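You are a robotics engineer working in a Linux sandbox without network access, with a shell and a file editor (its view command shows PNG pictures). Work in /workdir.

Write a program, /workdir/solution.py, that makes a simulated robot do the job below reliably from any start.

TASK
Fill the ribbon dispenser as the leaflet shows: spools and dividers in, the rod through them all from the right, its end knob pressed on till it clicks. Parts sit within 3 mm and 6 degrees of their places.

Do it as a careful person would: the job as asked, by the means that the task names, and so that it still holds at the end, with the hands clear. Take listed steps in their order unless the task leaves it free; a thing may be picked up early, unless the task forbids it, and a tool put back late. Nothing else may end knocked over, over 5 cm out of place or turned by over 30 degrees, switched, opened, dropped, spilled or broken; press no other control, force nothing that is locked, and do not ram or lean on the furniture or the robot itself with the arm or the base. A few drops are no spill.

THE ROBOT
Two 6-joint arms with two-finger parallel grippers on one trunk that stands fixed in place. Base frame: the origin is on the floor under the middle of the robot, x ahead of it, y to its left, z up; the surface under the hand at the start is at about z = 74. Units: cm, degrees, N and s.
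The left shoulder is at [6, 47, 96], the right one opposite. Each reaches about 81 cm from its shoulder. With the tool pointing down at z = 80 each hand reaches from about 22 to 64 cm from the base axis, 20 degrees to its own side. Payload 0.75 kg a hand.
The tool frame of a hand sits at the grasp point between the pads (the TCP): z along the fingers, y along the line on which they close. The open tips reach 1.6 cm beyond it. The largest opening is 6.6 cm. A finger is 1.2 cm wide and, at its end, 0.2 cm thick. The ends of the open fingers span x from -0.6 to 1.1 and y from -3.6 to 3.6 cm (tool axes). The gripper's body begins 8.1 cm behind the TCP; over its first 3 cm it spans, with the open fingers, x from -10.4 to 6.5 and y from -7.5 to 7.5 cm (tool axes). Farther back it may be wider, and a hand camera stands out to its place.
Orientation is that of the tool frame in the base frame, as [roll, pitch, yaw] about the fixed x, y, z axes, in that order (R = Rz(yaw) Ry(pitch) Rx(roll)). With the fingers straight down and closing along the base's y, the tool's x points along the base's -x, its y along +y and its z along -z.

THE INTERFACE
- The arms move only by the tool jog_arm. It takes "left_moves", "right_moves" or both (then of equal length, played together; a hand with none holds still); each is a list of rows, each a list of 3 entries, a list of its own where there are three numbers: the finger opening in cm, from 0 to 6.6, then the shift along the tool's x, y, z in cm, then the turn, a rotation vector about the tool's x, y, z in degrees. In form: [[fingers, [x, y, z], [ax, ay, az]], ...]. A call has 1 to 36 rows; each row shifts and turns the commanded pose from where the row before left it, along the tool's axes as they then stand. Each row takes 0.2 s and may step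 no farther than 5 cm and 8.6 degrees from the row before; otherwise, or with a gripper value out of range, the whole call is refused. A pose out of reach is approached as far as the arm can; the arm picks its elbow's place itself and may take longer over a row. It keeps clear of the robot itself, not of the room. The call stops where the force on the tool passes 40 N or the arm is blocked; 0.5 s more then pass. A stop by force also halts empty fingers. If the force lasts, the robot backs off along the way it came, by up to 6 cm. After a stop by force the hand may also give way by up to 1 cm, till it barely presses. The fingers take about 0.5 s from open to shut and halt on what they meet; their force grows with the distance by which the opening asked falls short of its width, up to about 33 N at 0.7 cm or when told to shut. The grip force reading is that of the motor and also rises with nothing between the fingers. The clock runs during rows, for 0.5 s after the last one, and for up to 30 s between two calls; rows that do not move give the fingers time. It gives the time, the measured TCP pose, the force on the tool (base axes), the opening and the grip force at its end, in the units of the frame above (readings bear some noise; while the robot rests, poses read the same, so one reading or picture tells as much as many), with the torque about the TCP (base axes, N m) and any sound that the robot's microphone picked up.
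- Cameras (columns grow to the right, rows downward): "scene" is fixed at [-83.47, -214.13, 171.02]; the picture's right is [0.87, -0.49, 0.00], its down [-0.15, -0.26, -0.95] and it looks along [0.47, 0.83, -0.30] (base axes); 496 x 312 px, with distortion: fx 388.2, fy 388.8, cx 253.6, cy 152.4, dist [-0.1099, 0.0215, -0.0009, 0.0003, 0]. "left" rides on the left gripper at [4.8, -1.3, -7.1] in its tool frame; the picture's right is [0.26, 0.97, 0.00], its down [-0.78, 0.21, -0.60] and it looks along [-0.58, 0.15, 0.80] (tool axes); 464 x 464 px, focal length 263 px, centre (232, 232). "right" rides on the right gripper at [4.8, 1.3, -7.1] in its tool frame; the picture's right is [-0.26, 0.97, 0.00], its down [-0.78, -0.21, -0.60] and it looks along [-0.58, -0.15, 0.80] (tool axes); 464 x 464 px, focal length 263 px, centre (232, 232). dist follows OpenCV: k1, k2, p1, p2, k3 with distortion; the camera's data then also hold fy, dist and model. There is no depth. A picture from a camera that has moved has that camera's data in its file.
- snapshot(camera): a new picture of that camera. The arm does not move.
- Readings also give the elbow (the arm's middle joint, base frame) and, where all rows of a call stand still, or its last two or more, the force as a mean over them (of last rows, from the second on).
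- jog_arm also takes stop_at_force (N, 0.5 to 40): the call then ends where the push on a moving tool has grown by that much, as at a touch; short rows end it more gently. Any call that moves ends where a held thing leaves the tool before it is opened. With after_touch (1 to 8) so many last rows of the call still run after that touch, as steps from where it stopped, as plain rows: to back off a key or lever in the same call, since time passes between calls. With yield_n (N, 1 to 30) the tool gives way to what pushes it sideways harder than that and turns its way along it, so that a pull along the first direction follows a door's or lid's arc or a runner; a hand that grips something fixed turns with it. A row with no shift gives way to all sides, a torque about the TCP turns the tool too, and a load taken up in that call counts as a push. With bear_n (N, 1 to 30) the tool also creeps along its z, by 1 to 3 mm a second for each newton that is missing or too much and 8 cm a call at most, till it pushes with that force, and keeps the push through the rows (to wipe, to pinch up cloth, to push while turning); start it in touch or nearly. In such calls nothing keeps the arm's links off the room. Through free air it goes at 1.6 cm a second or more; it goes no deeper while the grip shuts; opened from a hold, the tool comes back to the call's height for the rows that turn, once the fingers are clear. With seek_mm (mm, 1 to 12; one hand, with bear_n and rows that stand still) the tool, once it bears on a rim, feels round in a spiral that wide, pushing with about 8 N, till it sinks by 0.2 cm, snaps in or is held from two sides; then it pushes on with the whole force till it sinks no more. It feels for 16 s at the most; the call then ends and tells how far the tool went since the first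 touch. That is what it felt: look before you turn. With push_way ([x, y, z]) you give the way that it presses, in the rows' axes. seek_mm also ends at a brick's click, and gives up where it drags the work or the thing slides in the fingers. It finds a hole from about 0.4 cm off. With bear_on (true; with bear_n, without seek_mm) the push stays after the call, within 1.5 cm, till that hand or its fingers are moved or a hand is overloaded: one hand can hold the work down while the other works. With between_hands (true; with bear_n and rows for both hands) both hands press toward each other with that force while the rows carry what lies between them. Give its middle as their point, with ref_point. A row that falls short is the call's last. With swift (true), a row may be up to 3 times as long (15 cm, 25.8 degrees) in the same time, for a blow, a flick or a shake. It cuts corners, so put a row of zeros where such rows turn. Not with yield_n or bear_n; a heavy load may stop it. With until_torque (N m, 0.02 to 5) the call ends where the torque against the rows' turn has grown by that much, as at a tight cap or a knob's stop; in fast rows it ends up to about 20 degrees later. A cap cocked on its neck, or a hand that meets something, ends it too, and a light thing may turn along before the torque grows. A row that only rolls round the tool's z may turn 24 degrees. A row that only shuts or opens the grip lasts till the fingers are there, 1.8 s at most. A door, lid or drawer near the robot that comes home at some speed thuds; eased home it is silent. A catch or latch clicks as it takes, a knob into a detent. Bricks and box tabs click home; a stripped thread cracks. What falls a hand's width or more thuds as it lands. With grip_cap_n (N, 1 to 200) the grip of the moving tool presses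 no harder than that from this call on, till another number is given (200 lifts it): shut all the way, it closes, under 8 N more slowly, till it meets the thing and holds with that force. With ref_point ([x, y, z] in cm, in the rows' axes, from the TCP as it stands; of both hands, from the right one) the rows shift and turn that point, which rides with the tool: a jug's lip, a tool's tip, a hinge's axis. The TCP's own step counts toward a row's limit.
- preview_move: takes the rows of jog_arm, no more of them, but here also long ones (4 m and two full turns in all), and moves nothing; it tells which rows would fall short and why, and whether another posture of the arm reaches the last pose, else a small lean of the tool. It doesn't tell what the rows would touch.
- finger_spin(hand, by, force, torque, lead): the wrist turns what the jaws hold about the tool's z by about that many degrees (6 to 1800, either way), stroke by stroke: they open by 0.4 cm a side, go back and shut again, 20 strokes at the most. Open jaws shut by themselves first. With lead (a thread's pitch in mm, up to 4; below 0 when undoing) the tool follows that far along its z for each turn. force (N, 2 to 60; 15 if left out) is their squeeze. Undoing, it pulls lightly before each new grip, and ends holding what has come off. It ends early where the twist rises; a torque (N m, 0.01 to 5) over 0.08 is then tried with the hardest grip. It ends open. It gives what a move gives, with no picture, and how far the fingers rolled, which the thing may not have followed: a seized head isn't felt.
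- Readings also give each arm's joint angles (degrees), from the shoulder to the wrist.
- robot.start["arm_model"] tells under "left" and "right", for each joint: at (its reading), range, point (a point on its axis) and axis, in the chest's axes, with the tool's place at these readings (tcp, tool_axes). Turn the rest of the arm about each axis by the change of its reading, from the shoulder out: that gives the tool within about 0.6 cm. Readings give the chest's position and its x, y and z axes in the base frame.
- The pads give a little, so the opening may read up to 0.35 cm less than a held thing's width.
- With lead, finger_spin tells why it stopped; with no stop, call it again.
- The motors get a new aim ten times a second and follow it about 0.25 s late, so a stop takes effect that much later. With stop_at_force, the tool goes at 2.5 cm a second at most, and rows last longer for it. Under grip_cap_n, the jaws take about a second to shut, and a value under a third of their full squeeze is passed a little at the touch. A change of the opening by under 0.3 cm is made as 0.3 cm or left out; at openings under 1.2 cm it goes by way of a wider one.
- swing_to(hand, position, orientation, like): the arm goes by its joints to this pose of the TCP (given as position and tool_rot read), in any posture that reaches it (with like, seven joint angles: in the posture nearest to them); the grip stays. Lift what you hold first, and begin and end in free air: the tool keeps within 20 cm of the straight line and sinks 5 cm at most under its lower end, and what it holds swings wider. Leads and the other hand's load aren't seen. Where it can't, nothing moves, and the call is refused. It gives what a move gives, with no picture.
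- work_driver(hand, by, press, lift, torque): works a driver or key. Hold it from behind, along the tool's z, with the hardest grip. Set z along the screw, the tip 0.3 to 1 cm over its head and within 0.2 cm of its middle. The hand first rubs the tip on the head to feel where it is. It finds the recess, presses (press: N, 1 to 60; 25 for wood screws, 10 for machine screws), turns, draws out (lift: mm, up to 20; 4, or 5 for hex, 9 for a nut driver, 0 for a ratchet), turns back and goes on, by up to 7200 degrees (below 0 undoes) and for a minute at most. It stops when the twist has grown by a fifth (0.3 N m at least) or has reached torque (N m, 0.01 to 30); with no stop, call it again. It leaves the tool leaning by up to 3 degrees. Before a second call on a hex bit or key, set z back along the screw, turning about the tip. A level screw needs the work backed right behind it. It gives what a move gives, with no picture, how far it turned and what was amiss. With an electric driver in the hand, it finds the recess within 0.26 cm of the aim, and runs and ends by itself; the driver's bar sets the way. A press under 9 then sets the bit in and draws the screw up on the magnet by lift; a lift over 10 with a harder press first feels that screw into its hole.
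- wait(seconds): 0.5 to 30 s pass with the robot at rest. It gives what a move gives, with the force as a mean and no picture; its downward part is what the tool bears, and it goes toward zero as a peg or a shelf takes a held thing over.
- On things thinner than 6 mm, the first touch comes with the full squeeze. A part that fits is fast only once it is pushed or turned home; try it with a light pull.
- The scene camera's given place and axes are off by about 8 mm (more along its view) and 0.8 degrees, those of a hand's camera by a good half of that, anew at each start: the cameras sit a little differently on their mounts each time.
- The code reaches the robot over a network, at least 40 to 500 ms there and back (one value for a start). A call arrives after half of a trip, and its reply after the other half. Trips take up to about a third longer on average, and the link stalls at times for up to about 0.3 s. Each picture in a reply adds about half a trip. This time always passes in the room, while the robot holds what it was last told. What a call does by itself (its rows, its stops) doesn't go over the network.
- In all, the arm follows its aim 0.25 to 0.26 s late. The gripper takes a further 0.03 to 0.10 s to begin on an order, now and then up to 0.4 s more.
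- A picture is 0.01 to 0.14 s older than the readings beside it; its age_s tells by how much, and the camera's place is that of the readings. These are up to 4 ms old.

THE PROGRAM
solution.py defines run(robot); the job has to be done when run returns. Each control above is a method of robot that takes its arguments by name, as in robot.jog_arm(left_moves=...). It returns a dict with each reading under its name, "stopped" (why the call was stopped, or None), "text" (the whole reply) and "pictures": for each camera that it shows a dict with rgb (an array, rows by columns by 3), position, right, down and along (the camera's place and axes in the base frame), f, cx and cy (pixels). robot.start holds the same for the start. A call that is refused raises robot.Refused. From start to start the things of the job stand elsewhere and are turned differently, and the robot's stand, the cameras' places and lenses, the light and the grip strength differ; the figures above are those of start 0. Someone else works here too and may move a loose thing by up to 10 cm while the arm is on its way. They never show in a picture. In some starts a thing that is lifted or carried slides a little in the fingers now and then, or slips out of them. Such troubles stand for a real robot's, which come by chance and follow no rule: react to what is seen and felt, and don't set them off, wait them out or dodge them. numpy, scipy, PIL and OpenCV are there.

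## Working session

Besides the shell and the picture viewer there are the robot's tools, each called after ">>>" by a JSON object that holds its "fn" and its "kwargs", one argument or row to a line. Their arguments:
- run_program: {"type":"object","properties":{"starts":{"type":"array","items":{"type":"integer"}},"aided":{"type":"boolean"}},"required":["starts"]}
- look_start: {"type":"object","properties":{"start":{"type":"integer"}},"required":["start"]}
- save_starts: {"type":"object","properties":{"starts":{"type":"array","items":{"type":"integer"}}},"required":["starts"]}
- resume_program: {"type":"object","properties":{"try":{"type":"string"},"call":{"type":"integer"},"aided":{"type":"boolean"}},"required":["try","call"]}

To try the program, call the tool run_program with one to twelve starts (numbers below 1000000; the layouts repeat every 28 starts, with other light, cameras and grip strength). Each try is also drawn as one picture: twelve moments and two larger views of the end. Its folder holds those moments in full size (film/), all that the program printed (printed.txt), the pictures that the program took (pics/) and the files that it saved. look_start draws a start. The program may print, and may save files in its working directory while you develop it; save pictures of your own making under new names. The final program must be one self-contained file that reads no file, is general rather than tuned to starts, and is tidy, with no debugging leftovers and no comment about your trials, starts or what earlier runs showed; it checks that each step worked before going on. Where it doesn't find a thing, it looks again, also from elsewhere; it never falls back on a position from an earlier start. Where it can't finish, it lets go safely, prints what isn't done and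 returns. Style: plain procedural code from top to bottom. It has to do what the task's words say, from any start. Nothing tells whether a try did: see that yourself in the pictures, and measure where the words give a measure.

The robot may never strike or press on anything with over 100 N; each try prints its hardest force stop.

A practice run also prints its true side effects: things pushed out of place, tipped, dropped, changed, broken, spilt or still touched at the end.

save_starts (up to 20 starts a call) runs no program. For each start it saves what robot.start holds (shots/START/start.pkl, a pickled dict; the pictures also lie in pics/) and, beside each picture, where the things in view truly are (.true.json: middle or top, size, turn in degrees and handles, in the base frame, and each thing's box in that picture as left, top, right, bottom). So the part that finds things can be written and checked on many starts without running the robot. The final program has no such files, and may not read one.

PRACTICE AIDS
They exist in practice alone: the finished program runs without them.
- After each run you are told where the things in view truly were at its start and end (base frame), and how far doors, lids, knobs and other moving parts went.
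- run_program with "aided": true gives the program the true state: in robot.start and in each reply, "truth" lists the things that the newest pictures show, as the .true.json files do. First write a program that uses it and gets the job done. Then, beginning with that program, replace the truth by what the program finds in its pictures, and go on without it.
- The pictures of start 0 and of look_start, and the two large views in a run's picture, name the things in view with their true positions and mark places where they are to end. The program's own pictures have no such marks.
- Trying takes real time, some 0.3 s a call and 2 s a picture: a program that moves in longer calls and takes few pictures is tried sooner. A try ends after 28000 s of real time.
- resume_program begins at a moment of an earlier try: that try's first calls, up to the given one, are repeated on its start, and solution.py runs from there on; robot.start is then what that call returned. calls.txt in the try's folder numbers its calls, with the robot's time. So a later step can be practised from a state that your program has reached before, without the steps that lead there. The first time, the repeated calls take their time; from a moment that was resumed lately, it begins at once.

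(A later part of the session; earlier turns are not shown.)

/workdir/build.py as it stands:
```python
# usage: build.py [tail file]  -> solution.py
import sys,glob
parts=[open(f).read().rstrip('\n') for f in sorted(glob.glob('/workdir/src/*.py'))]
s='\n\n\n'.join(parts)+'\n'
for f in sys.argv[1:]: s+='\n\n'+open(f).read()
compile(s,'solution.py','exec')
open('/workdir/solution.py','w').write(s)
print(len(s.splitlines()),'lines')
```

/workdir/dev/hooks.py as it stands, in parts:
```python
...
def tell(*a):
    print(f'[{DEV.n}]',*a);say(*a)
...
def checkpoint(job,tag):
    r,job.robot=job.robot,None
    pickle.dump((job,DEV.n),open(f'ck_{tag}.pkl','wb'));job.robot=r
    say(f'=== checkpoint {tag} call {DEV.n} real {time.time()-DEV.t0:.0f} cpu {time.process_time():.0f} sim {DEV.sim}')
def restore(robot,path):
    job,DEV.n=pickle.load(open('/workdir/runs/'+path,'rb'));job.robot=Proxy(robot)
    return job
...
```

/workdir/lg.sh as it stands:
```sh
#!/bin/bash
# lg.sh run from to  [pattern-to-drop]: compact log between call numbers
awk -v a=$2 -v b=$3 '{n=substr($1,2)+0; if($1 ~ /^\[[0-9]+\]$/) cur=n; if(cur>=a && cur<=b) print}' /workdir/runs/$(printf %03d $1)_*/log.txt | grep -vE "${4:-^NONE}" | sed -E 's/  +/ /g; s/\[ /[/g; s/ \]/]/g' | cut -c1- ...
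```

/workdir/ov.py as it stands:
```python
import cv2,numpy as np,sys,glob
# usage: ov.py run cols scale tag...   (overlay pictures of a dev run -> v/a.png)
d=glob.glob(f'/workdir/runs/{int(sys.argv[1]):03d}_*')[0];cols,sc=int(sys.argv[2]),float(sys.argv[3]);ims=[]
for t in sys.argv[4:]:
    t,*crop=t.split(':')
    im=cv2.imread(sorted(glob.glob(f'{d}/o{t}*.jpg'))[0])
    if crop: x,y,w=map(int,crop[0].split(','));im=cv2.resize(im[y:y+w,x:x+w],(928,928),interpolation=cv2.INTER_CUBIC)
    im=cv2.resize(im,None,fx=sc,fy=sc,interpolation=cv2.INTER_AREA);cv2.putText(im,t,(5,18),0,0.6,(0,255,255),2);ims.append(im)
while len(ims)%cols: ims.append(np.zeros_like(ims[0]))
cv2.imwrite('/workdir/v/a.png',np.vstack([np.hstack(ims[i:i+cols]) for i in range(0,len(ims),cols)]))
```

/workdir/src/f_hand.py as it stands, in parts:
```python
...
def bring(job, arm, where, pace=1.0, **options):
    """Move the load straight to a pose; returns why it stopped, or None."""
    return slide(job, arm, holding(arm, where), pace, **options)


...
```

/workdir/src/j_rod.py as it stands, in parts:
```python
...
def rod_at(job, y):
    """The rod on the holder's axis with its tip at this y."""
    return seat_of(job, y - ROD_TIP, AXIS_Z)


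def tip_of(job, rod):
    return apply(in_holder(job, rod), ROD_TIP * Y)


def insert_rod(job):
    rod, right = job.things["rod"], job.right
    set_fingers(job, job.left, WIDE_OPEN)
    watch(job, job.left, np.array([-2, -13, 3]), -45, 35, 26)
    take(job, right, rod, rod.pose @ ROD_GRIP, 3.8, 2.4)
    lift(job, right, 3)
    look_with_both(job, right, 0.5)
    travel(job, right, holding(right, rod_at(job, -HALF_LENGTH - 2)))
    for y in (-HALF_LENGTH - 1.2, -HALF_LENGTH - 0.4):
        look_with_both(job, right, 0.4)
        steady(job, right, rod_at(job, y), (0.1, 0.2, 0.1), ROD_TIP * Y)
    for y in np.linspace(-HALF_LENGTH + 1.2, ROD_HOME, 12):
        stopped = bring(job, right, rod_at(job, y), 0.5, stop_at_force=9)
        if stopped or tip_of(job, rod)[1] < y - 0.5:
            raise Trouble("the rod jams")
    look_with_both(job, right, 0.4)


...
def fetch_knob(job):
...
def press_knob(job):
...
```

```bash
cd /workdir && grep -E "checkpoint|locate (red|yellow|green|blue|purple).*3\.[89]" runs/012_start3/log.txt | cut -c1-170; W=175 ./lg.sh 12 328 364 "locate holder"
```

```text
[18] === checkpoint survey call 18 real 22 cpu 13 sim 28.4
[74] === checkpoint div0 call 74 real 77 cpu 24 sim 146.5
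[117] === checkpoint div1 call 117 real 122 cpu 34 sim 238.9
[171] === checkpoint div2 call 171 real 175 cpu 45 sim 346.5
[230] === checkpoint div3 call 230 real 233 cpu 58 sim 462.6
[251] locate red True share 0.66 sup 94 step [-0.09 -0.08 -0.06] [-0.29 -0.    0.56] -> [-0.02  6.32  3.84] r[-0.3 -0.   0.3]
[251] === checkpoint red call 251 real 255 cpu 63 sim 513.5
[269] locate yellow True share 0.60 sup 94 step [-0.3  -0.14  0.05] [-0.11 -0.    0.28] -> [0.03 3.1  3.89] r[-0.   0.  -0.2]
[269] === checkpoint yellow call 269 real 274 cpu 68 sim 553.9
[290] locate green True share 0.62 sup 85 step [-0.3  -0.29 -0.  ] [ 0.11 -0.    0.41] -> [-0.01 -0.24  3.83] r[ 0.1 -0.   0.4]
[290] === checkpoint green call 290 real 293 cpu 73 sim 599.7
[312] locate blue True share 0.67 sup 84 step [-0.08 -0.09  0.05] [ 0.   -0.    0.13] -> [-0.03 -3.27  3.95] r[ 0.  -0.  -0.1]
[312] === checkpoint blue call 312 real 315 cpu 77 sim 651.4
[331] locate purple True share 0.80 sup 116 step [-0.18  0.1   0.02] [0.09 0.   0.28] -> [-0.14 -6.27  3.92] r[ 0.1 -0.   0. ]
[331] === checkpoint purple call 331 real 336 cpu 83 sim 698.0
    insert_rod(job);checkpoint(job,'rod')
[328] jog_arm left 2 rows w3.02 gf0.0 F[-0.2, 1.2, -0.4] 
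[329] jog_arm left 7 rows w3.02 gf0.1 F[1.6, -4.7, -2.9] 
[329] move left miss [-0.14 0.06 -0.15] 0.3 tip [-6.92 -6.17 9.35]
[330] jog_arm left 2 rows w5.04 gf0.0 F[-0.8, 0.1, 0.5] 
[331] look 331l share 0.77 sup 456 step [-0.01 0.01 -0.] [0.06 -0.04 0.02] off [0.11 0.1 -0.24 -1.51 -0.17 1.17] tool [-8.05 -6.14 10.49] r[179.6 55. 179.4]
[331] locate purple True share 0.80 sup 116 step [-0.18 0.1 0.02] [0.09 0. 0.28] -> [-0.14 -6.27 3.92] r[0.1 -0. 0.]
[331] === checkpoint purple call 331 real 336 cpu 83 sim 698.0
[332] jog_arm left 2 rows w6.6 gf0.1 F[-0.4, 1.1, 1.9] 
[333] jog_arm left 15 rows w6.6 gf0.0 F[0.0, -3.9, -0.4] 
[333] move left miss [-0.18 0.06 0.1] 0.2 tip [-10.27 -6.3 15.15]
[334] jog_arm right 2 rows w3.74 gf0.0 F[0.3, -0.3, -0.2] 
[335] jog_arm right 28 rows w3.74 gf0.0 F[1.3, 0.2, 0.4] 
[335] move right miss [-0.07 0.32 0.04] 1.0 tip [-9.17 -33.89 5.87]
[336] look 336r share 0.77 sup 307 step [0.01 -0.09 0.] [0.07 0.07 -0.04] off [0.23 -0.03 0.42 -1.05 -0.46 0.64] tool [-9.13 -34.62 7.27] r[179. 40.8 -90.6]
[336] locate rod True share 0.75 sup 84 step [-0.03 0.07 0.] [0.03 0. 0.02] -> [-9.12 -30.93 2.] r[0. 0. 0.]
[337] jog_arm right 6 rows w3.74 gf0.2 F[-1.6, -1.3, 2.1] 
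[337] move right miss [0.06 0.14 0.08] 0.4 tip [-9.07 -32.01 3.53]
[338] look 338r share 0.78 sup 245 step [-0.02 -0.05 0.01] [0.01 0.03 -0.04] off [0.24 -0.01 0.42 -1.04 -0.46 0.65] tool [-9. -32.71 4.95] r[179.7 40.1 -89.9]
[338] locate rod True share 0.75 sup 73 step [-0.01 0.03 -0.] [0.05 -0. -0.03] -> [-9.14 -30.9 1.98] r[0.1 0. -0.]
[339] jog_arm right 6 rows w3.74 gf0.0 F[-0.4, -1.3, 1.8] 
[339] move right miss [-0. 0.08 0.07] 0.2 tip [-9.14 -30.49 1.67]
[340] jog_arm right 2 rows w2.23 gf25.0 F[-0.5, -1.3, 2.0] 
[341] jog_arm right 6 rows w2.23 gf25.0 F[0.4, 0.0, -3.4] 
[341] move right miss [-0.03 -0.05 0.1] 0.2 tip [-9.05 -30.37 4.79] load [-9.05 -30.95 5.09] r[0. -0. 0.]
[342] look 342l share 0.75 sup 519 step [0.01 0.05 0.03] [-0.09 0.02 0.06] off [0.12 0.09 -0.26 -1.49 -0.17 1.17] tool [-10.47 -5.95 16.91] r[180. 25.2 134.9]
[343] look 343r share 0.75 sup 232 step [-0.01 -0.03 -0.02] [0.02 0.01 -0.04] off [0.24 -0.01 0.43 -1.04 -0.46 0.65] tool [-9. -31.05 6.22] r[-179.1 40.3 -89.4]
[343] locate rod True share 0.83 sup 138 step [-0.09 0.01 -0.05] [-0.3 -0.33 -0.36] -> [-8.99 -30.82 5.18] r[0.3 -0.1 0.5]
[344] jog_arm right 12 rows w2.23 gf24.9 F[0.7, -0.3, 1.8] 
[344] move right miss [-0.14 0.05 -0.39] 0.5 tip [-0.18 -29.86 3.11] load [-0.19 -30.4 3.51] r[0.3 0.2 -0.6]
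[345] look 345l share 0.75 sup 530 step [-0. 0.04 0.03] [-0.05 0. 0.05] off [0.13 0.09 -0.27 -1.47 -0.17 1.17] tool [-10.46 -5.94 16.95] r[180. 25.3 135.]
[346] look 346r share 0.80 sup 217 step [0.01 -0.05 0.02] [0.04 0.03 -0.02] off [0.24 -0.01 0.45 -1.04 -0.45 0.65] tool [-0.15 -30.56 4.52] r[-179.5 40.2 -90.8]
[346] locate rod True share 0.89 sup 185 step [-0.03 0.01 -0.01] [-0.07 -0.02 -0.12] -> [-0.14 -30.32 3.51] r[0.3 0.2 -0.5]
[347] jog_arm right 2 rows w2.23 gf25.0 F[-0.4, 0.4, -4.0] 
[347] move right miss [0.17 0.08 0.02] 0.2 tip [0.1 -29.03 3.49] load [0.08 -29.56 3.92] r[0.1 0.1 -0.1]
[348] jog_arm right 2 rows w2.23 gf24.9 F[3.7, 1.7, -2.5] 
[348] move right miss [-0.06 0.06 0.04] 0.6 tip [-0.13 -29.06 3.51] load [-0.15 -29.59 3.93] r[0.2 -0.5 -0.1]
[349] jog_arm right 2 rows w2.23 gf24.7 F[-3.5, -1.0, 1.3] 
[349] move right miss [-0.08 0. -0.] 0.1 tip [-0.14 -29.11 3.47] load [-0.17 -29.64 3.9] r[-0.1 -0.1 -0.3]
[350] look 350l share 0.75 sup 525 step [-0.02 0.03 0.03] [-0.02 -0.02 0.06] off [0.14 0.09 -0.27 -1.46 -0.17 1.18] tool [-10.44 -5.94 17.01] r[-180. 25.3 135.]
[351] look 351r share 0.83 sup 238 step [0.03 -0.02 0.02] [-0.01 0.02 -0.02] off [0.23 -0.02 0.47 -1.04 -0.45 0.65] tool [-0.07 -29.8 4.92] r[-179.1 39.9 -90.3]
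[351] locate rod True share 0.89 sup 193 step [-0. -0. -0.] [0.09 0.29 0.1] -> [-0.07 -29.55 3.92] r[-0.3 -0.2 -0.5]
[352] jog_arm right 2 rows w2.23 gf25.7 F[-2.6, -1.5, 0.3] 
[352] move right miss [-0.12 0.04 0.01] 0.3 tip [-0.19 -28.28 3.48] load [-0.21 -28.81 3.91] r[0. 0.3 -0.4]
[353] jog_arm right 7 rows w2.23 gf24.7 F[-3.2, -2.5, 1.4] {'stop_at_force': 9} 
[353] move right miss [-0.03 -0.07 -0.04] 0.2 tip [-0.09 -26.78 3.43] load [-0.11 -27.31 3.86] r[-0.1 0.2 -0.2]
[354] jog_arm right 7 rows w2.23 gf25.4 F[-3.1, -2.1, 1.9] {'stop_at_force': 9} 
[354] move right miss [-0.06 0.01 -0.15] 0.2 tip [-0.12 -25.1 3.31] load [-0.14 -25.63 3.75] r[0. 0.2 -0.1]
[355] jog_arm right 7 rows w2.23 gf24.8 F[-3.4, -3.4, 2.0] {'stop_at_force': 9} 
[355] move right miss [-0.02 -0.05 -0.07] 0.3 tip [-0.07 -23.56 3.4] load [-0.09 -24.09 3.83] r[-0.2 -0.3 -0.2]
[356] jog_arm right 7 rows w2.23 gf24.9 F[-2.8, -2.4, 0.9] {'stop_at_force': 9} 
[356] move right miss [-0.04 -0.09 -0.09] 0.3 tip [-0.08 -22. 3.38] load [-0.1 -22.53 3.81] r[-0.2 -0.2 -0.2]
[357] jog_arm right 7 rows w2.23 gf25.2 F[-2.2, -3.3, 1.6] {'stop_at_force': 9} 
[357] move right miss [-0.04 -0.22 -0.06] 0.3 tip [-0.07 -20.53 3.41] load [-0.09 -21.06 3.84] r[-0.2 -0.2 -0.2]
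[358] jog_arm right 7 rows w2.23 gf25.1 F[-3.7, -2.2, 1.3] {'stop_at_force': 9} 
[358] move right miss [-0.04 -0.15 0.] 0.4 tip [-0.07 -18.87 3.47] load [-0.09 -19.39 3.91] r[-0.3 -0.2 -0.2]
[359] jog_arm right 7 rows w2.23 gf24.6 F[-3.8, -2.8, 1.5] {'stop_at_force': 9} 
[359] move right miss [-0.02 -0.07 0.06] 0.5 tip [-0.04 -17.19 3.52] load [-0.06 -17.71 3.96] r[-0.3 -0.2 -0.1]
[360] jog_arm right 7 rows w2.23 gf25.1 F[-3.8, -2.0, 1.4] {'stop_at_force': 9} 
[360] move right miss [-0.03 -0.04 -0.05] 0.3 tip [-0.04 -15.55 3.42] load [-0.06 -16.08 3.85] r[-0.3 -0.2 -0.2]
[361] jog_arm right 7 rows w2.23 gf25.3 F[-2.8, -2.8, 2.5] {'stop_at_force': 9} 
[361] move right miss [-0.02 -0.04 -0.03] 0.1 tip [-0.02 -13.95 3.43] load [-0.04 -14.48 3.87] r[-0.1 -0. -0.3]
[362] jog_arm right 7 rows w2.23 gf24.8 F[-4.0, -3.5, 1.1] {'stop_at_force': 9} 
[362] move right miss [-0.01 -0.07 -0.04] 0.2 tip [0. -12.39 3.43] load [-0.02 -12.92 3.86] r[-0.1 -0.2 -0.2]
[363] jog_arm right 7 rows w2.23 gf25.2 F[-2.6, -1.4, 1.3] {'stop_at_force': 9} 
[363] move right miss [-0.1 -0. -0.06] 0.2 tip [-0.08 -10.71 3.41] load [-0.11 -11.24 3.84] r[-0.1 -0.1 -0.2]
[364] jog_arm right 7 rows w2.23 gf25.1 F[-0.7, -1.4, 2.5] {'stop_at_force': 9} stopped in row 7 (right hand): the force on the tool changed by as much as was asked; the comma
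[364] move right miss [-0.07 -0.14 -0.05] 0.1 tip [-0.05 -9.25 3.42] load [-0.07 -9.78 3.85] r[0. 0. -0.2]
[364] Traceback (most recent call last):
 File "solution.py", line 1597, in run
 insert_rod(job);checkpoint(job,'rod')
 ~~~~~~~~~~^^^^^
 File "solution.py", line 1482, in insert_rod
 raise Trouble("the rod jams")
<run_path>.Trouble: the rod jams
```

```bash
cd /workdir && W=150 ./lg.sh 12 203 230 "look|locate holder|jog_arm.*\] *$"; W=150 ./lg.sh 12 279 290 "look|jog_arm.*\] *$"
```

```text
[203] move left miss [0.07 0.01 0.01] 0.3 tip [-0.87 -4.81 9.] load [0.13 -4.83 3.61] r[-0.1 -0. 0.2]
[205] locate divider 4 True share 0.76 sup 155 step [-0. 0.01 -0.] [0.02 0.22 0.08] -> [0.07 -4.92 3.63] r[-0.1 0.1 -0.]
[206] move left miss [0.06 -0.01 0.06] 0.3 tip [-0.88 -4.84 8.09] load [0.13 -4.86 2.71] r[-0.3 -0.1 0.]
[207] move left miss [0.06 0.02 0.14] 0.3 tip [-0.89 -4.81 8.18] load [0.11 -4.8 2.79] r[0. -0. 0.3]
[208] move left miss [0.1 -0.08 0.45] 0.6 tip [-0.84 -4.9 7.74] load [0.21 -4.92 2.36] r[-0.1 -0.6 0.]
[209] move left miss [-0.02 -0.03 -0.05] 0.4 tip [-0.96 -4.86 7.98] load [0.04 -4.83 2.6] r[0.4 -0. -0.2]
[210] move left miss [0.04 -0.05 0.41] 0.5 tip [-0.9 -4.88 7.7] load [0.14 -4.89 2.32] r[-0.1 -0.4 -0.2]
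[211] move left miss [-0.03 -0.04 0.05] 0.2 tip [-0.98 -4.87 9.03] load [0.04 -4.88 3.65] r[-0.1 -0.1 -0.2]
[213] locate divider 4 True share 0.74 sup 150 step [-0.01 -0.02 0.02] [-0.05 0.09 -0.2] -> [0.06 -4.9 3.64] r[-0.3 -0.1 -0.]
[214] move left miss [0.03 -0.1 -0.06] 0.1 tip [-0.94 -4.9 7.99] load [0.09 -4.93 2.59] r[-0.1 -0.1 -0.]
[215] move left miss [0.09 -0.07 0.43] 0.6 tip [-0.88 -4.87 7.72] load [0.18 -4.93 2.33] r[-0.5 -0.4 0.]
[216] move left miss [-0.11 -0.04 -0.13] 0.3 tip [-1. -4.84 7.91] load [0.01 -4.85 2.52] r[0.2 0.2 -0.1]
[217] move left miss [-0.05 -0.03 0.07] 0.2 tip [-0.94 -4.83 8.11] load [0.08 -4.87 2.72] r[-0.2 0.1 -0.2]
[218] move left miss [0.05 -0.05 0.38] 0.4 tip [-0.85 -4.86 7.68] load [0.21 -4.89 2.29] r[-0.1 -0.3 -0.2]
[219] move left miss [0.01 -0.07 0.05] 0.2 tip [-0.96 -4.87 9.04] load [0.05 -4.91 3.64] r[-0.2 0.1 -0.1]
[221] locate divider 4 True share 0.76 sup 155 step [-0.03 -0.02 -0.01] [-0.04 -0.4 -0.17] -> [0.1 -4.89 3.68] r[-0.2 -0.3 0.1]
[222] move left miss [0.14 -0.02 0.24] 0.4 tip [-0.93 -4.77 8.25] load [0.14 -4.82 2.89] r[0. -0.4 -0.1]
[223] move left miss [0.02 0.02 0.08] 0.2 tip [-1.06 -4.74 8.1] load [-0.01 -4.8 2.73] r[-0.1 -0.1 -0.]
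[224] move left miss [-0.01 0.01 -0.02] 0.2 tip [-1.09 -4.75 7.25] load [-0.07 -4.78 1.88] r[0.2 0.2 -0.2]
[225] move left miss [0. -0.05 0.01] 0.3 tip [-0.99 -4.81 6.63] load [0.03 -4.85 1.26] r[0.1 0.2 -0.3]
[227] locate divider 4 True share 0.83 sup 104 step [0.01 -0.01 -0.07] [-0.17 0.09 0.14] -> [-0.03 -4.83 1.25] r[0.4 0.3 -0.3]
[229] move left miss [-0.14 -0.04 -0.] 0.2 tip [-4.93 -4.87 9.84]
[230] locate divider 4 True share 0.73 sup 44 step [-0.01 -0.02 0.] [-0.01 -0.02 -0.21] -> [-0.04 -4.86 1.25] r[0.3 0.3 -0.5]
[230] === checkpoint div3 call 230 real 233 cpu 58 sim 462.6
[279] move left miss [-0.05 -0.05 -0.12] 0.4 tip [11.93 20.23 6.83] load [12.21 20.25 5.39] r[0.7 0.2 0.4]
[280] move left miss [0.15 0.24 -0.02] 1.3 tip [-6.91 0.27 9.51] load [-5.68 0.28 8.7] r[1.8 -45.4 -1.4]
[281] locate holder True share 0.77 sup 337 step [-0. 0.01 -0.] [0. 0. -0.] -> [0.05 0.01 -0.] r[0. 0. -0.2]
[281] locate green True share 0.65 sup 93 step [0. -0.05 -0.1] [1.44 0.09 -0.49] -> [-5.79 0.19 8.69] r[-0. -45.2 -1.]
[281] locate divider 1 True share 0.70 sup 45 step [-0. 0. -0.] [0.42 0. -0.03] -> [0. 4.71 1.25] r[-0.4 0.2 -0.2]
[281] locate divider 2 True share 0.55 sup 15 step [0. 0. 0.] [0.02 -0. 0.05] -> [0.06 1.55 1.21] r[-0.1 0.2 -0.2]
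[281] locate divider 3 True share 0.75 sup 75 step [-0. -0. 0.] [-0. -0. 0.12] -> [0.09 -1.66 1.29] r[-0.3 0.1 -0.2]
[281] locate divider 4 True share 0.87 sup 104 step [0. 0.01 -0.] [0.21 -0. 0.06] -> [-0.02 -4.81 1.25] r[-0.2 0.3 -0.5]
[282] move left miss [0.26 0.21 -0.1] 0.1 tip [-6.49 0.28 9.18] load [-5.35 0.19 8.42] r[-1.8 -44.9 0.2]
[283] move left miss [-0.11 0.1 -0.04] 0.3 tip [-6.86 0.18 9.24] load [-5.72 0.08 8.48] r[-1.6 -45.1 -0.3]
[284] move left miss [0.13 0.05 -0.07] 0.2 tip [-6.62 0.12 9.21] load [-5.48 0.03 8.44] r[-1.9 -44.9 0.4]
[285] move left miss [0.04 0.03 -0.01] 0.3 tip [-4.57 0.09 7.77] load [-3.44 -0. 7.01] r[-2. -44.9 0.3]
[286] move left miss [0.03 0.01 -0.12] 0.3 tip [-2.79 0.07 6.41] load [-1.65 -0.03 5.64] r[-2. -44.8 0.2]
[288] move left miss [0.16 -0.02 -0.19] 0.2 tip [-6.61 -0.11 9.14]
[290] locate green True share 0.62 sup 85 step [-0.3 -0.29 -0.] [0.11 -0. 0.41] -> [-0.01 -0.24 3.83] r[0.1 -0. 0.4]
[290] === checkpoint green call 290 real 293 cpu 73 sim 599.7
```

```bash
cd /workdir && python3 - <<'E'
p='/workdir/src/j_rod.py';s=open(p).read()
s=s.replace('''        stopped = bring(job, right, rod_at(job, y), 0.5, stop_at_force=9)
        if stopped or tip_of(job, rod)[1] < y - 0.5:
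''','''        bring(job, right, rod_at(job, y), 0.5, stop_at_force=10)
        if tip_of(job, rod)[1] < y - 0.5:
''')
open(p,'w').write(s)
E
cat > dev/res.py <<'E'
def run(robot):
    job=restore(robot,'012_start3/ck_purple.pkl')
    try:
        insert_rod(job);checkpoint(job,'rod')
        fetch_knob(job);checkpoint(job,'knob')
        press_knob(job)
    except Exception:
        tell(traceback.format_exc()[-900:])
E
python3 build.py dev/hooks.py dev/res.py
```

```text
1595 lines
```

>>> {"fn": "resume_program", "kwargs": {
  "try": "012_start3",
  "call": 331
}}

```text
start 3: the program ran to its end; ended at 834 s after 75 calls; force stops 0; side effects: none; picture: runs/013_start3/film.png
truly, at the start (base frame, cm): red satin spool middle [44.2, 32.8, 77.6], turned -90.0 degrees; yellow satin spool middle [32.6, 37.0, 77.4], turned -72.0 degrees; green satin spool middle [49.0, 28.8, 77.4], turned -91.0 degrees; blue satin spool middle [51.6, 42.8, 76.5], turned 24.0 degrees; purple satin spool middle [37.9, 32.0, 77.4], turned -166.0 degrees; spool divider middle [45.5, -6.2, 78.8], turned -90.0 degrees; spool divider middle [45.5, -10.7, 78.8], turned -90.0 degrees; spool divider middle [45.5, -15.2, 78.8], turned -90.0 degrees; spool divider middle [45.5, -19.7, 78.8], turned -90.0 degrees; spool rod middle [27.6, -12.8, 76.9], turned -180.0 degrees; end knob middle [29.7, 24.3, 76.3], turned -90.0 degrees; ribbon holder middle [36.7, 8.8, 78.1], turned -90.0 degrees; ribbon dispenser board middle [36.7, 8.8, 75.5], turned -90.0 degrees; leaflet middle [72.4, 15.6, 87.3], turned -91.0 degrees
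truly, at the end (base frame, cm): red satin spool middle [38.1, 16.2, 78.8], turned -90.0 degrees; purple satin spool middle [38.1, 3.6, 78.8], turned 90.0 degrees; spool divider middle [38.1, 14.7, 80.0], turned 90.0 degrees; spool divider middle [38.1, 11.5, 80.0], turned 90.0 degrees; spool divider middle [38.1, 8.3, 80.0], turned 90.0 degrees; spool divider middle [38.0, 5.1, 80.0], turned 90.0 degrees; spool rod middle [38.1, 9.4, 78.7], turned 180.0 degrees; end knob middle [38.1, 19.7, 78.7], turned 0.0 degrees; ribbon holder middle [38.1, 9.9, 78.1], turned -90.0 degrees; ribbon dispenser board middle [38.0, 9.8, 75.5], turned -90.0 degrees; leaflet middle [72.4, 15.6, 87.3], turned -91.0 degrees
```

```bash
cd /workdir && W=230 ./lg.sh 13 363 410 "locate holder" | grep -v "^\(left\|right\|chest\|time\)"; grep -B3 -A3 -i click runs/013_start3/log.txt | cut -c1-200 | head -30
```

```text
[363] jog_arm right 7 rows w2.23 gf25.3 F[-3.8, -4.0, 2.6] {'stop_at_force': 10} 
[363] move right miss [0.06 -0.02 -0.03] 0.5 tip [0.05 -15.55 3.48] load [0.03 -16.05 3.88] r[-0.4 -0.2 0.1]
[364] jog_arm right 7 rows w2.23 gf24.7 F[-3.5, -4.1, 2.1] {'stop_at_force': 10} 
[364] move right miss [-0.03 0.09 -0.09] 0.2 tip [-0.03 -13.84 3.41] load [-0.05 -14.34 3.81] r[-0.1 -0.1 -0.2]
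[365] jog_arm right 7 rows w2.23 gf25.1 F[-4.7, -4.4, 2.9] {'stop_at_force': 10} 
[365] move right miss [-0.01 -0.11 -0.08] 0.3 tip [-0.01 -12.44 3.42] load [-0.03 -12.95 3.82] r[-0.1 -0.2 -0.3]
[366] jog_arm right 7 rows w2.23 gf25.3 F[-4.9, -5.2, 4.7] {'stop_at_force': 10} 
[366] move right miss [-0.02 -0.16 -0.09] 0.3 tip [-0.02 -10.9 3.41] load [-0.03 -11.4 3.81] r[-0.2 -0.3 -0.2]
[367] jog_arm right 7 rows w2.23 gf25.3 F[-5.6, -7.7, 3.8] {'stop_at_force': 10} 
[367] move right miss [0.01 -0.13 -0.08] 0.4 tip [0.03 -9.26 3.43] load [0.01 -9.76 3.83] r[-0.3 -0.2 -0.1]
[368] look 368l share 0.68 sup 298 step [-0.01 0.03 0.02] [-0.06 0.01 0.05] off [0.15 0.08 -0.28 -1.45 -0.17 1.18] tool [-10.41 -5.95 17.25] r[-179.9 25.6 135.1]
[369] look 369r share 0.68 sup 132 step [-0. 0.04 0.04] [-0.02 0.03 0.] off [0.25 -0.06 0.52 -1.04 -0.45 0.65] tool [0.08 -9.94 4.89] r[-179.2 39.4 -89.9]
[369] locate rod True share 0.62 sup 20 step [0.04 -0. 0.02] [-0.02 0. -0.01] -> [0.09 -9.7 3.8] r[-0.3 -0.2 -0.1]
[369] === checkpoint rod call 369 real 249 cpu 9 sim 769.9
[370] jog_arm left 2 rows w3.79 gf0.0 F[0.3, -0.8, -0.4] 
[371] jog_arm left 19 rows w3.79 gf0.0 F[2.2, -0.9, -2.4] 
[371] move left miss [0.63 -0.32 0.66] 1.7 tip [-6.37 18.46 5.93]
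[372] look 372l share 0.73 sup 261 step [-0.01 0.08 0.01] [-0.1 -0.02 0.03] off [0.16 0.1 -0.24 -1.48 -0.19 1.2] tool [-6.4 19.31 7.34] r[178. 39.9 89.5]
[372] locate knob True share 0.68 sup 63 step [-0. 0.08 -0.01] [0.16 -0.04 -0.03] -> [-7. 15.58 1.35] r[0.2 -0. -0.]
[373] jog_arm left 7 rows w3.79 gf0.0 F[-1.9, 1.9, 1.0] 
[373] move left miss [0.28 0.2 -0.13] 0.9 tip [-6.72 17.06 2.76]
[374] jog_arm left 2 rows w3.79 gf0.0 F[3.1, -1.2, -2.9] 
[374] move left miss [0. 0.12 -0.06] 0.6 tip [-7. 16.99 2.83]
[375] look 375l share 0.71 sup 186 step [0.01 0.04 -0.] [-0.05 -0.01 -0.01] off [0.17 0.1 -0.23 -1.49 -0.19 1.2] tool [-6.96 17.82 4.25] r[-179.8 39.7 90.6]
[375] locate knob True share 0.67 sup 66 step [-0. -0.05 -0.] [0.72 0.03 0.44] -> [-7. 15.54 1.35] r[0.9 -0. 0.4]
[376] jog_arm left 6 rows w3.79 gf0.0 F[-2.4, 1.6, 2.4] 
[376] move left miss [0.08 0.01 -0.03] 0.1 tip [-6.93 15.29 1.02]
[377] jog_arm left 2 rows w2.3 gf24.7 F[0.3, 0.5, 1.2] 
[378] jog_arm left 6 rows w2.3 gf24.9 F[1.8, -0.7, -2.7] 
[378] move left miss [-0.05 0.16 -0.03] 0.4 tip [-6.92 15.36 3.99] load [-6.93 15.7 4.32] r[1.3 0. 0.6]
[379] jog_arm left 7 rows w2.3 gf24.8 F[-2.7, 0.1, 0.9] 
[379] move left miss [0.06 0.19 -0.14] 0.3 tip [0.14 13.02 3.43] load [0.14 13.36 3.76] r[0.2 0.2 -0.2]
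[380] look 380l share 0.75 sup 115 step [0.06 0.04 -0.01] [-0.04 0.11 0.04] off [0.18 0.1 -0.22 -1.48 -0.17 1.21] tool [0.19 13.84 4.83] r[-180. 39.8 89.8]
[380] locate knob True share 0.72 sup 38 step [-0.29 -0.01 0.05] [-0.08 1.81 -0.07] -> [0.18 13.15 3.88] r[2. 0.1 -0.1]
[381] jog_arm left 2 rows w2.3 gf24.8 F[-2.0, 0.6, 1.6] 
[381] move left miss [-0.04 0.17 -0.16] 0.5 tip [0.07 12.25 3.25] load [0.07 12.33 3.74] r[0.1 0.4 -0.3]
[382] jog_arm left 2 rows w2.3 gf25.0 F[3.2, -0.9, -2.9] 
[382] move left miss [-0. 0.03 0.04] 0.3 tip [0.11 12.11 3.45] load [0.1 12.2 3.94] r[-0. -0.3 -0.2]
[383] look 383l share 0.74 sup 127 step [0.03 0.06 -0.] [-0.05 0.05 0.04] off [0.2 0.1 -0.21 -1.48 -0.15 1.22] tool [0.13 12.99 4.86] r[179.5 41.8 89.3]
[383] locate knob True share 0.80 sup 43 step [0.01 -0. 0.03] [-0.17 -1.04 -0.2] -> [0.13 12.25 3.9] r[-1.1 -0.3 -0.]
[384] jog_arm left 2 rows w2.3 gf25.3 F[-3.7, 2.0, 1.3] 
[384] move left miss [-0.18 0.03 -0.01] 0.3 tip [-0.06 11.3 3.43] load [-0.07 11.38 3.89] r[-0.1 0.2 -0.2]
[385] jog_arm left 2 rows w2.3 gf25.2 F[-1.0, 0.0, 1.1] 
[385] move left miss [0.07 -0.04 0.05] 0.3 tip [0.2 11.24 3.49] load [0.19 11.32 3.95] r[-0. -0.3 -0.3]
[386] jog_arm left 6 rows w2.3 gf24.7 F[-3.1, 2.1, 1.9] 
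[386] move left miss [-0.02 -0.05 -0.11] 0.2 tip [0.1 10.42 3.33] load [0.09 10.5 3.79] r[-0.1 0.1 -0.3]
[386] === checkpoint knob call 386 real 277 cpu 12 sim 803.8
[387] jog_arm left 3 rows w2.3 gf24.9 F[-1.4, 2.3, 2.4] right 3 rows w2.23 gf25.5 F[-5.6, -8.7, 5.4] 
[387] time: 805.4
[388] jog_arm left 3 rows w2.3 gf24.8 F[-5.7, 7.3, 3.9] right 3 rows w2.23 gf24.9 F[-9.2, -13.5, 6.9] 
[388] [0.07 10.36 3.7] [0.05 -9.73 3.8] r[-0.6 0. 0.] [0.18 10.41 3.7] r[0. 0.4 0.5]
[389] jog_arm left 3 rows w2.3 gf25.2 F[-5.9, 9.7, 4.6] right 3 rows w2.23 gf24.8 F[-10.2, -19.7, 12.0] 
[389] [0.17 10.34 3.6] [0.15 -9.68 3.8] r[-0.6 0. 0.1] [0.28 10.4 3.6] r[0.1 0.5 0.6]
[390] jog_arm left 3 rows w2.3 gf24.6 F[-5.9, 9.6, 6.7] right 3 rows w2.23 gf25.3 F[-10.6, -18.4, 11.1] 
[390] [0.2 10.24 3.52] [0.22 -9.62 3.78] r[-0.6 0. 0.1] [0.32 10.29 3.52] r[0.2 0.5 0.7]
[391] jog_arm left 3 rows w2.3 gf25.4 F[-5.0, 10.8, 5.3] right 3 rows w2.26 gf25.1 F[-10.7, -20.0, 11.4] 
[391] [0.37 10.11 3.55] [0.38 -9.47 3.79] r[-0.8 0.1 -0.] [0.48 10.17 3.55] r[0.3 0.5 1.]
[392] jog_arm left 3 rows w2.3 gf25.0 F[-6.4, 12.9, 6.9] right 3 rows w2.26 gf25.0 F[-12.4, -24.2, 13.8] 
[392] [0.41 10.15 3.51] [0.46 -9.41 3.8] r[-0.9 0.1 0.] [0.52 10.2 3.51] r[0.4 0.6 1.1]
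[393] jog_arm left 3 rows w2.3 gf25.0 F[-7.9, 17.0, 8.5] right 3 rows w2.26 gf25.1 F[-12.3, -24.9, 13.3] 
[393] [0.59 10.17 3.5] [0.62 -9.35 3.77] r[-1. -0. -0.1] [0.7 10.22 3.5] r[0.6 0.5 1.5]
[394] jog_arm left 3 rows w2.3 gf24.6 F[-5.0, 17.0, 7.2] right 3 rows w2.26 gf25.5 F[-12.2, -26.5, 14.8] 
[394] [0.72 10.2 3.46] [0.78 -9.23 3.77] r[-1. -0. -0.2] [0.83 10.25 3.46] r[0.7 0.4 1.7]
[395] jog_arm left 3 rows w2.3 gf25.1 F[-8.5, 19.6, 11.7] right 3 rows w2.26 gf24.8 F[-12.3, -27.7, 14.6] 
[395] [0.88 9.98 3.49] [0.95 -9.09 3.78] r[-1.1 -0.1 -0.3] [1. 10.03 3.49] r[0.6 0.2 1.8]
[396] jog_arm left 3 rows w2.3 gf24.9 F[-8.3, 22.5, 13.6] right 3 rows w2.26 gf25.3 F[-14.8, -30.4, 17.0] 
[396] [0.91 9.98 3.48] [0.97 -9.07 3.79] r[-1.2 0. -0.3] [1.02 10.04 3.48] r[0.6 0.3 1.8]
[397] look 397l share 0.04 sup 7 step [-0.01 0. -0.01] [-0. -0.01 0.] off [0.2 0.1 -0.21 -1.48 -0.15 1.22] tool [1.07 10.81 4.42] r[-179.9 40.1 91.5]
[398] look 398r share 0.05 sup 9 step [0.02 -0. 0.01] [-0. 0.01 0.] off [0.25 -0.06 0.52 -1.04 -0.45 0.65] tool [1.13 -9.19 4.85] r[-179.5 38.6 -90.4]
[399] jog_arm left 2 rows w2.28 gf25.3 F[-2.9, 5.6, 5.6] 
[399] move left miss [0.2 0.26 0.07] 0.6 tip [1.29 10.28 3.06] load [1.28 10.36 3.52] r[0.5 0.4 2.3]
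[400] jog_arm right 2 rows w2.26 gf25.0 F[0.2, -1.3, 4.0] 
[400] move right miss [-0. -0.02 -0.01] 0.1 tip [1.29 -8.25 3.42] load [1.28 -8.77 3.79] r[-0.9 -0.4 -0.6]
[401] jog_arm left 2 rows w3.98 gf0.0 F[-0.6, 0.7, 0.2] 
[402] jog_arm left 7 rows w3.98 gf0.0 F[3.2, -2.3, -1.8] 
[402] move left miss [-0.1 -0.11 -0.25] 0.1 tip [1.11 13.45 6.62]
[403] jog_arm right 2 rows w4.06 gf0.0 F[0.3, 2.6, 0.6] 
[404] jog_arm right 7 rows w4.06 gf0.0 F[3.7, 3.5, -2.4] 
[404] move right miss [0.22 -0.28 -0.26] 0.4 tip [1.48 -11.73 7.07]
[405] look 405l share 0.10 sup 32 step [0.05 -0. 0.01] [0.01 0.06 -0.02] off [0.2 0.1 -0.21 -1.48 -0.15 1.22] tool [1.12 14.34 8.07] r[-179.6 40.1 92.1]
[406] look 406r share 0.07 sup 22 step [-0.03 -0.01 -0.01] [0.03 -0.04 -0.02] off [0.25 -0.06 0.52 -1.04 -0.45 0.65] tool [1.53 -12.42 8.54] r[-179.2 38.8 -90.7]
```

```bash
cd /workdir && python3 ov.py 13 2 0.7 368l:200,300,500 369r 383l 397l; sed -n '/^\[387\] time/,/^\[388\]/p' runs/013_start3/log.txt | cut -c1-160 | tail -12
```

```text
right_tool_rot: [-179.6, 39.3, -89.3]
right_force: [-5.6, -8.7, 5.4]
right_moment: [-0.14, 0.05, 0.05]
right_gripper_width: 2.23
right_gripper_force: 25.5
right_joint angles: [47.9, 39.2, 0.0, 93.6, 59.4, 29.6, -91.4]
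right_elbow: [21.8, -29.52, 115.49]
left joints allow a turn about the tool's z of: [40.0, -300.0]
right joints allow a turn about the tool's z of: [260.0, -80.0]
chest position: [-0.01, 0.0, 96.01]
chest axes: [[1.0, 0.0, 0.0002], [0.0, 1.0, 0.0001], [-0.0002, -0.0001, 1.0]] [ 0.05 10.36  3.78] [ 0.02 -9.74  3.8 ] r[-0.3 -0.   0.1] [ 0.16 10.42  3.78] r[-0
[388]     jog_arm left 3 rows w2.3 gf24.8 F[-5.7, 7.3, 3.9] right 3 rows w2.23 gf24.9 F[-9.2, -13.5, 6.9]   
```

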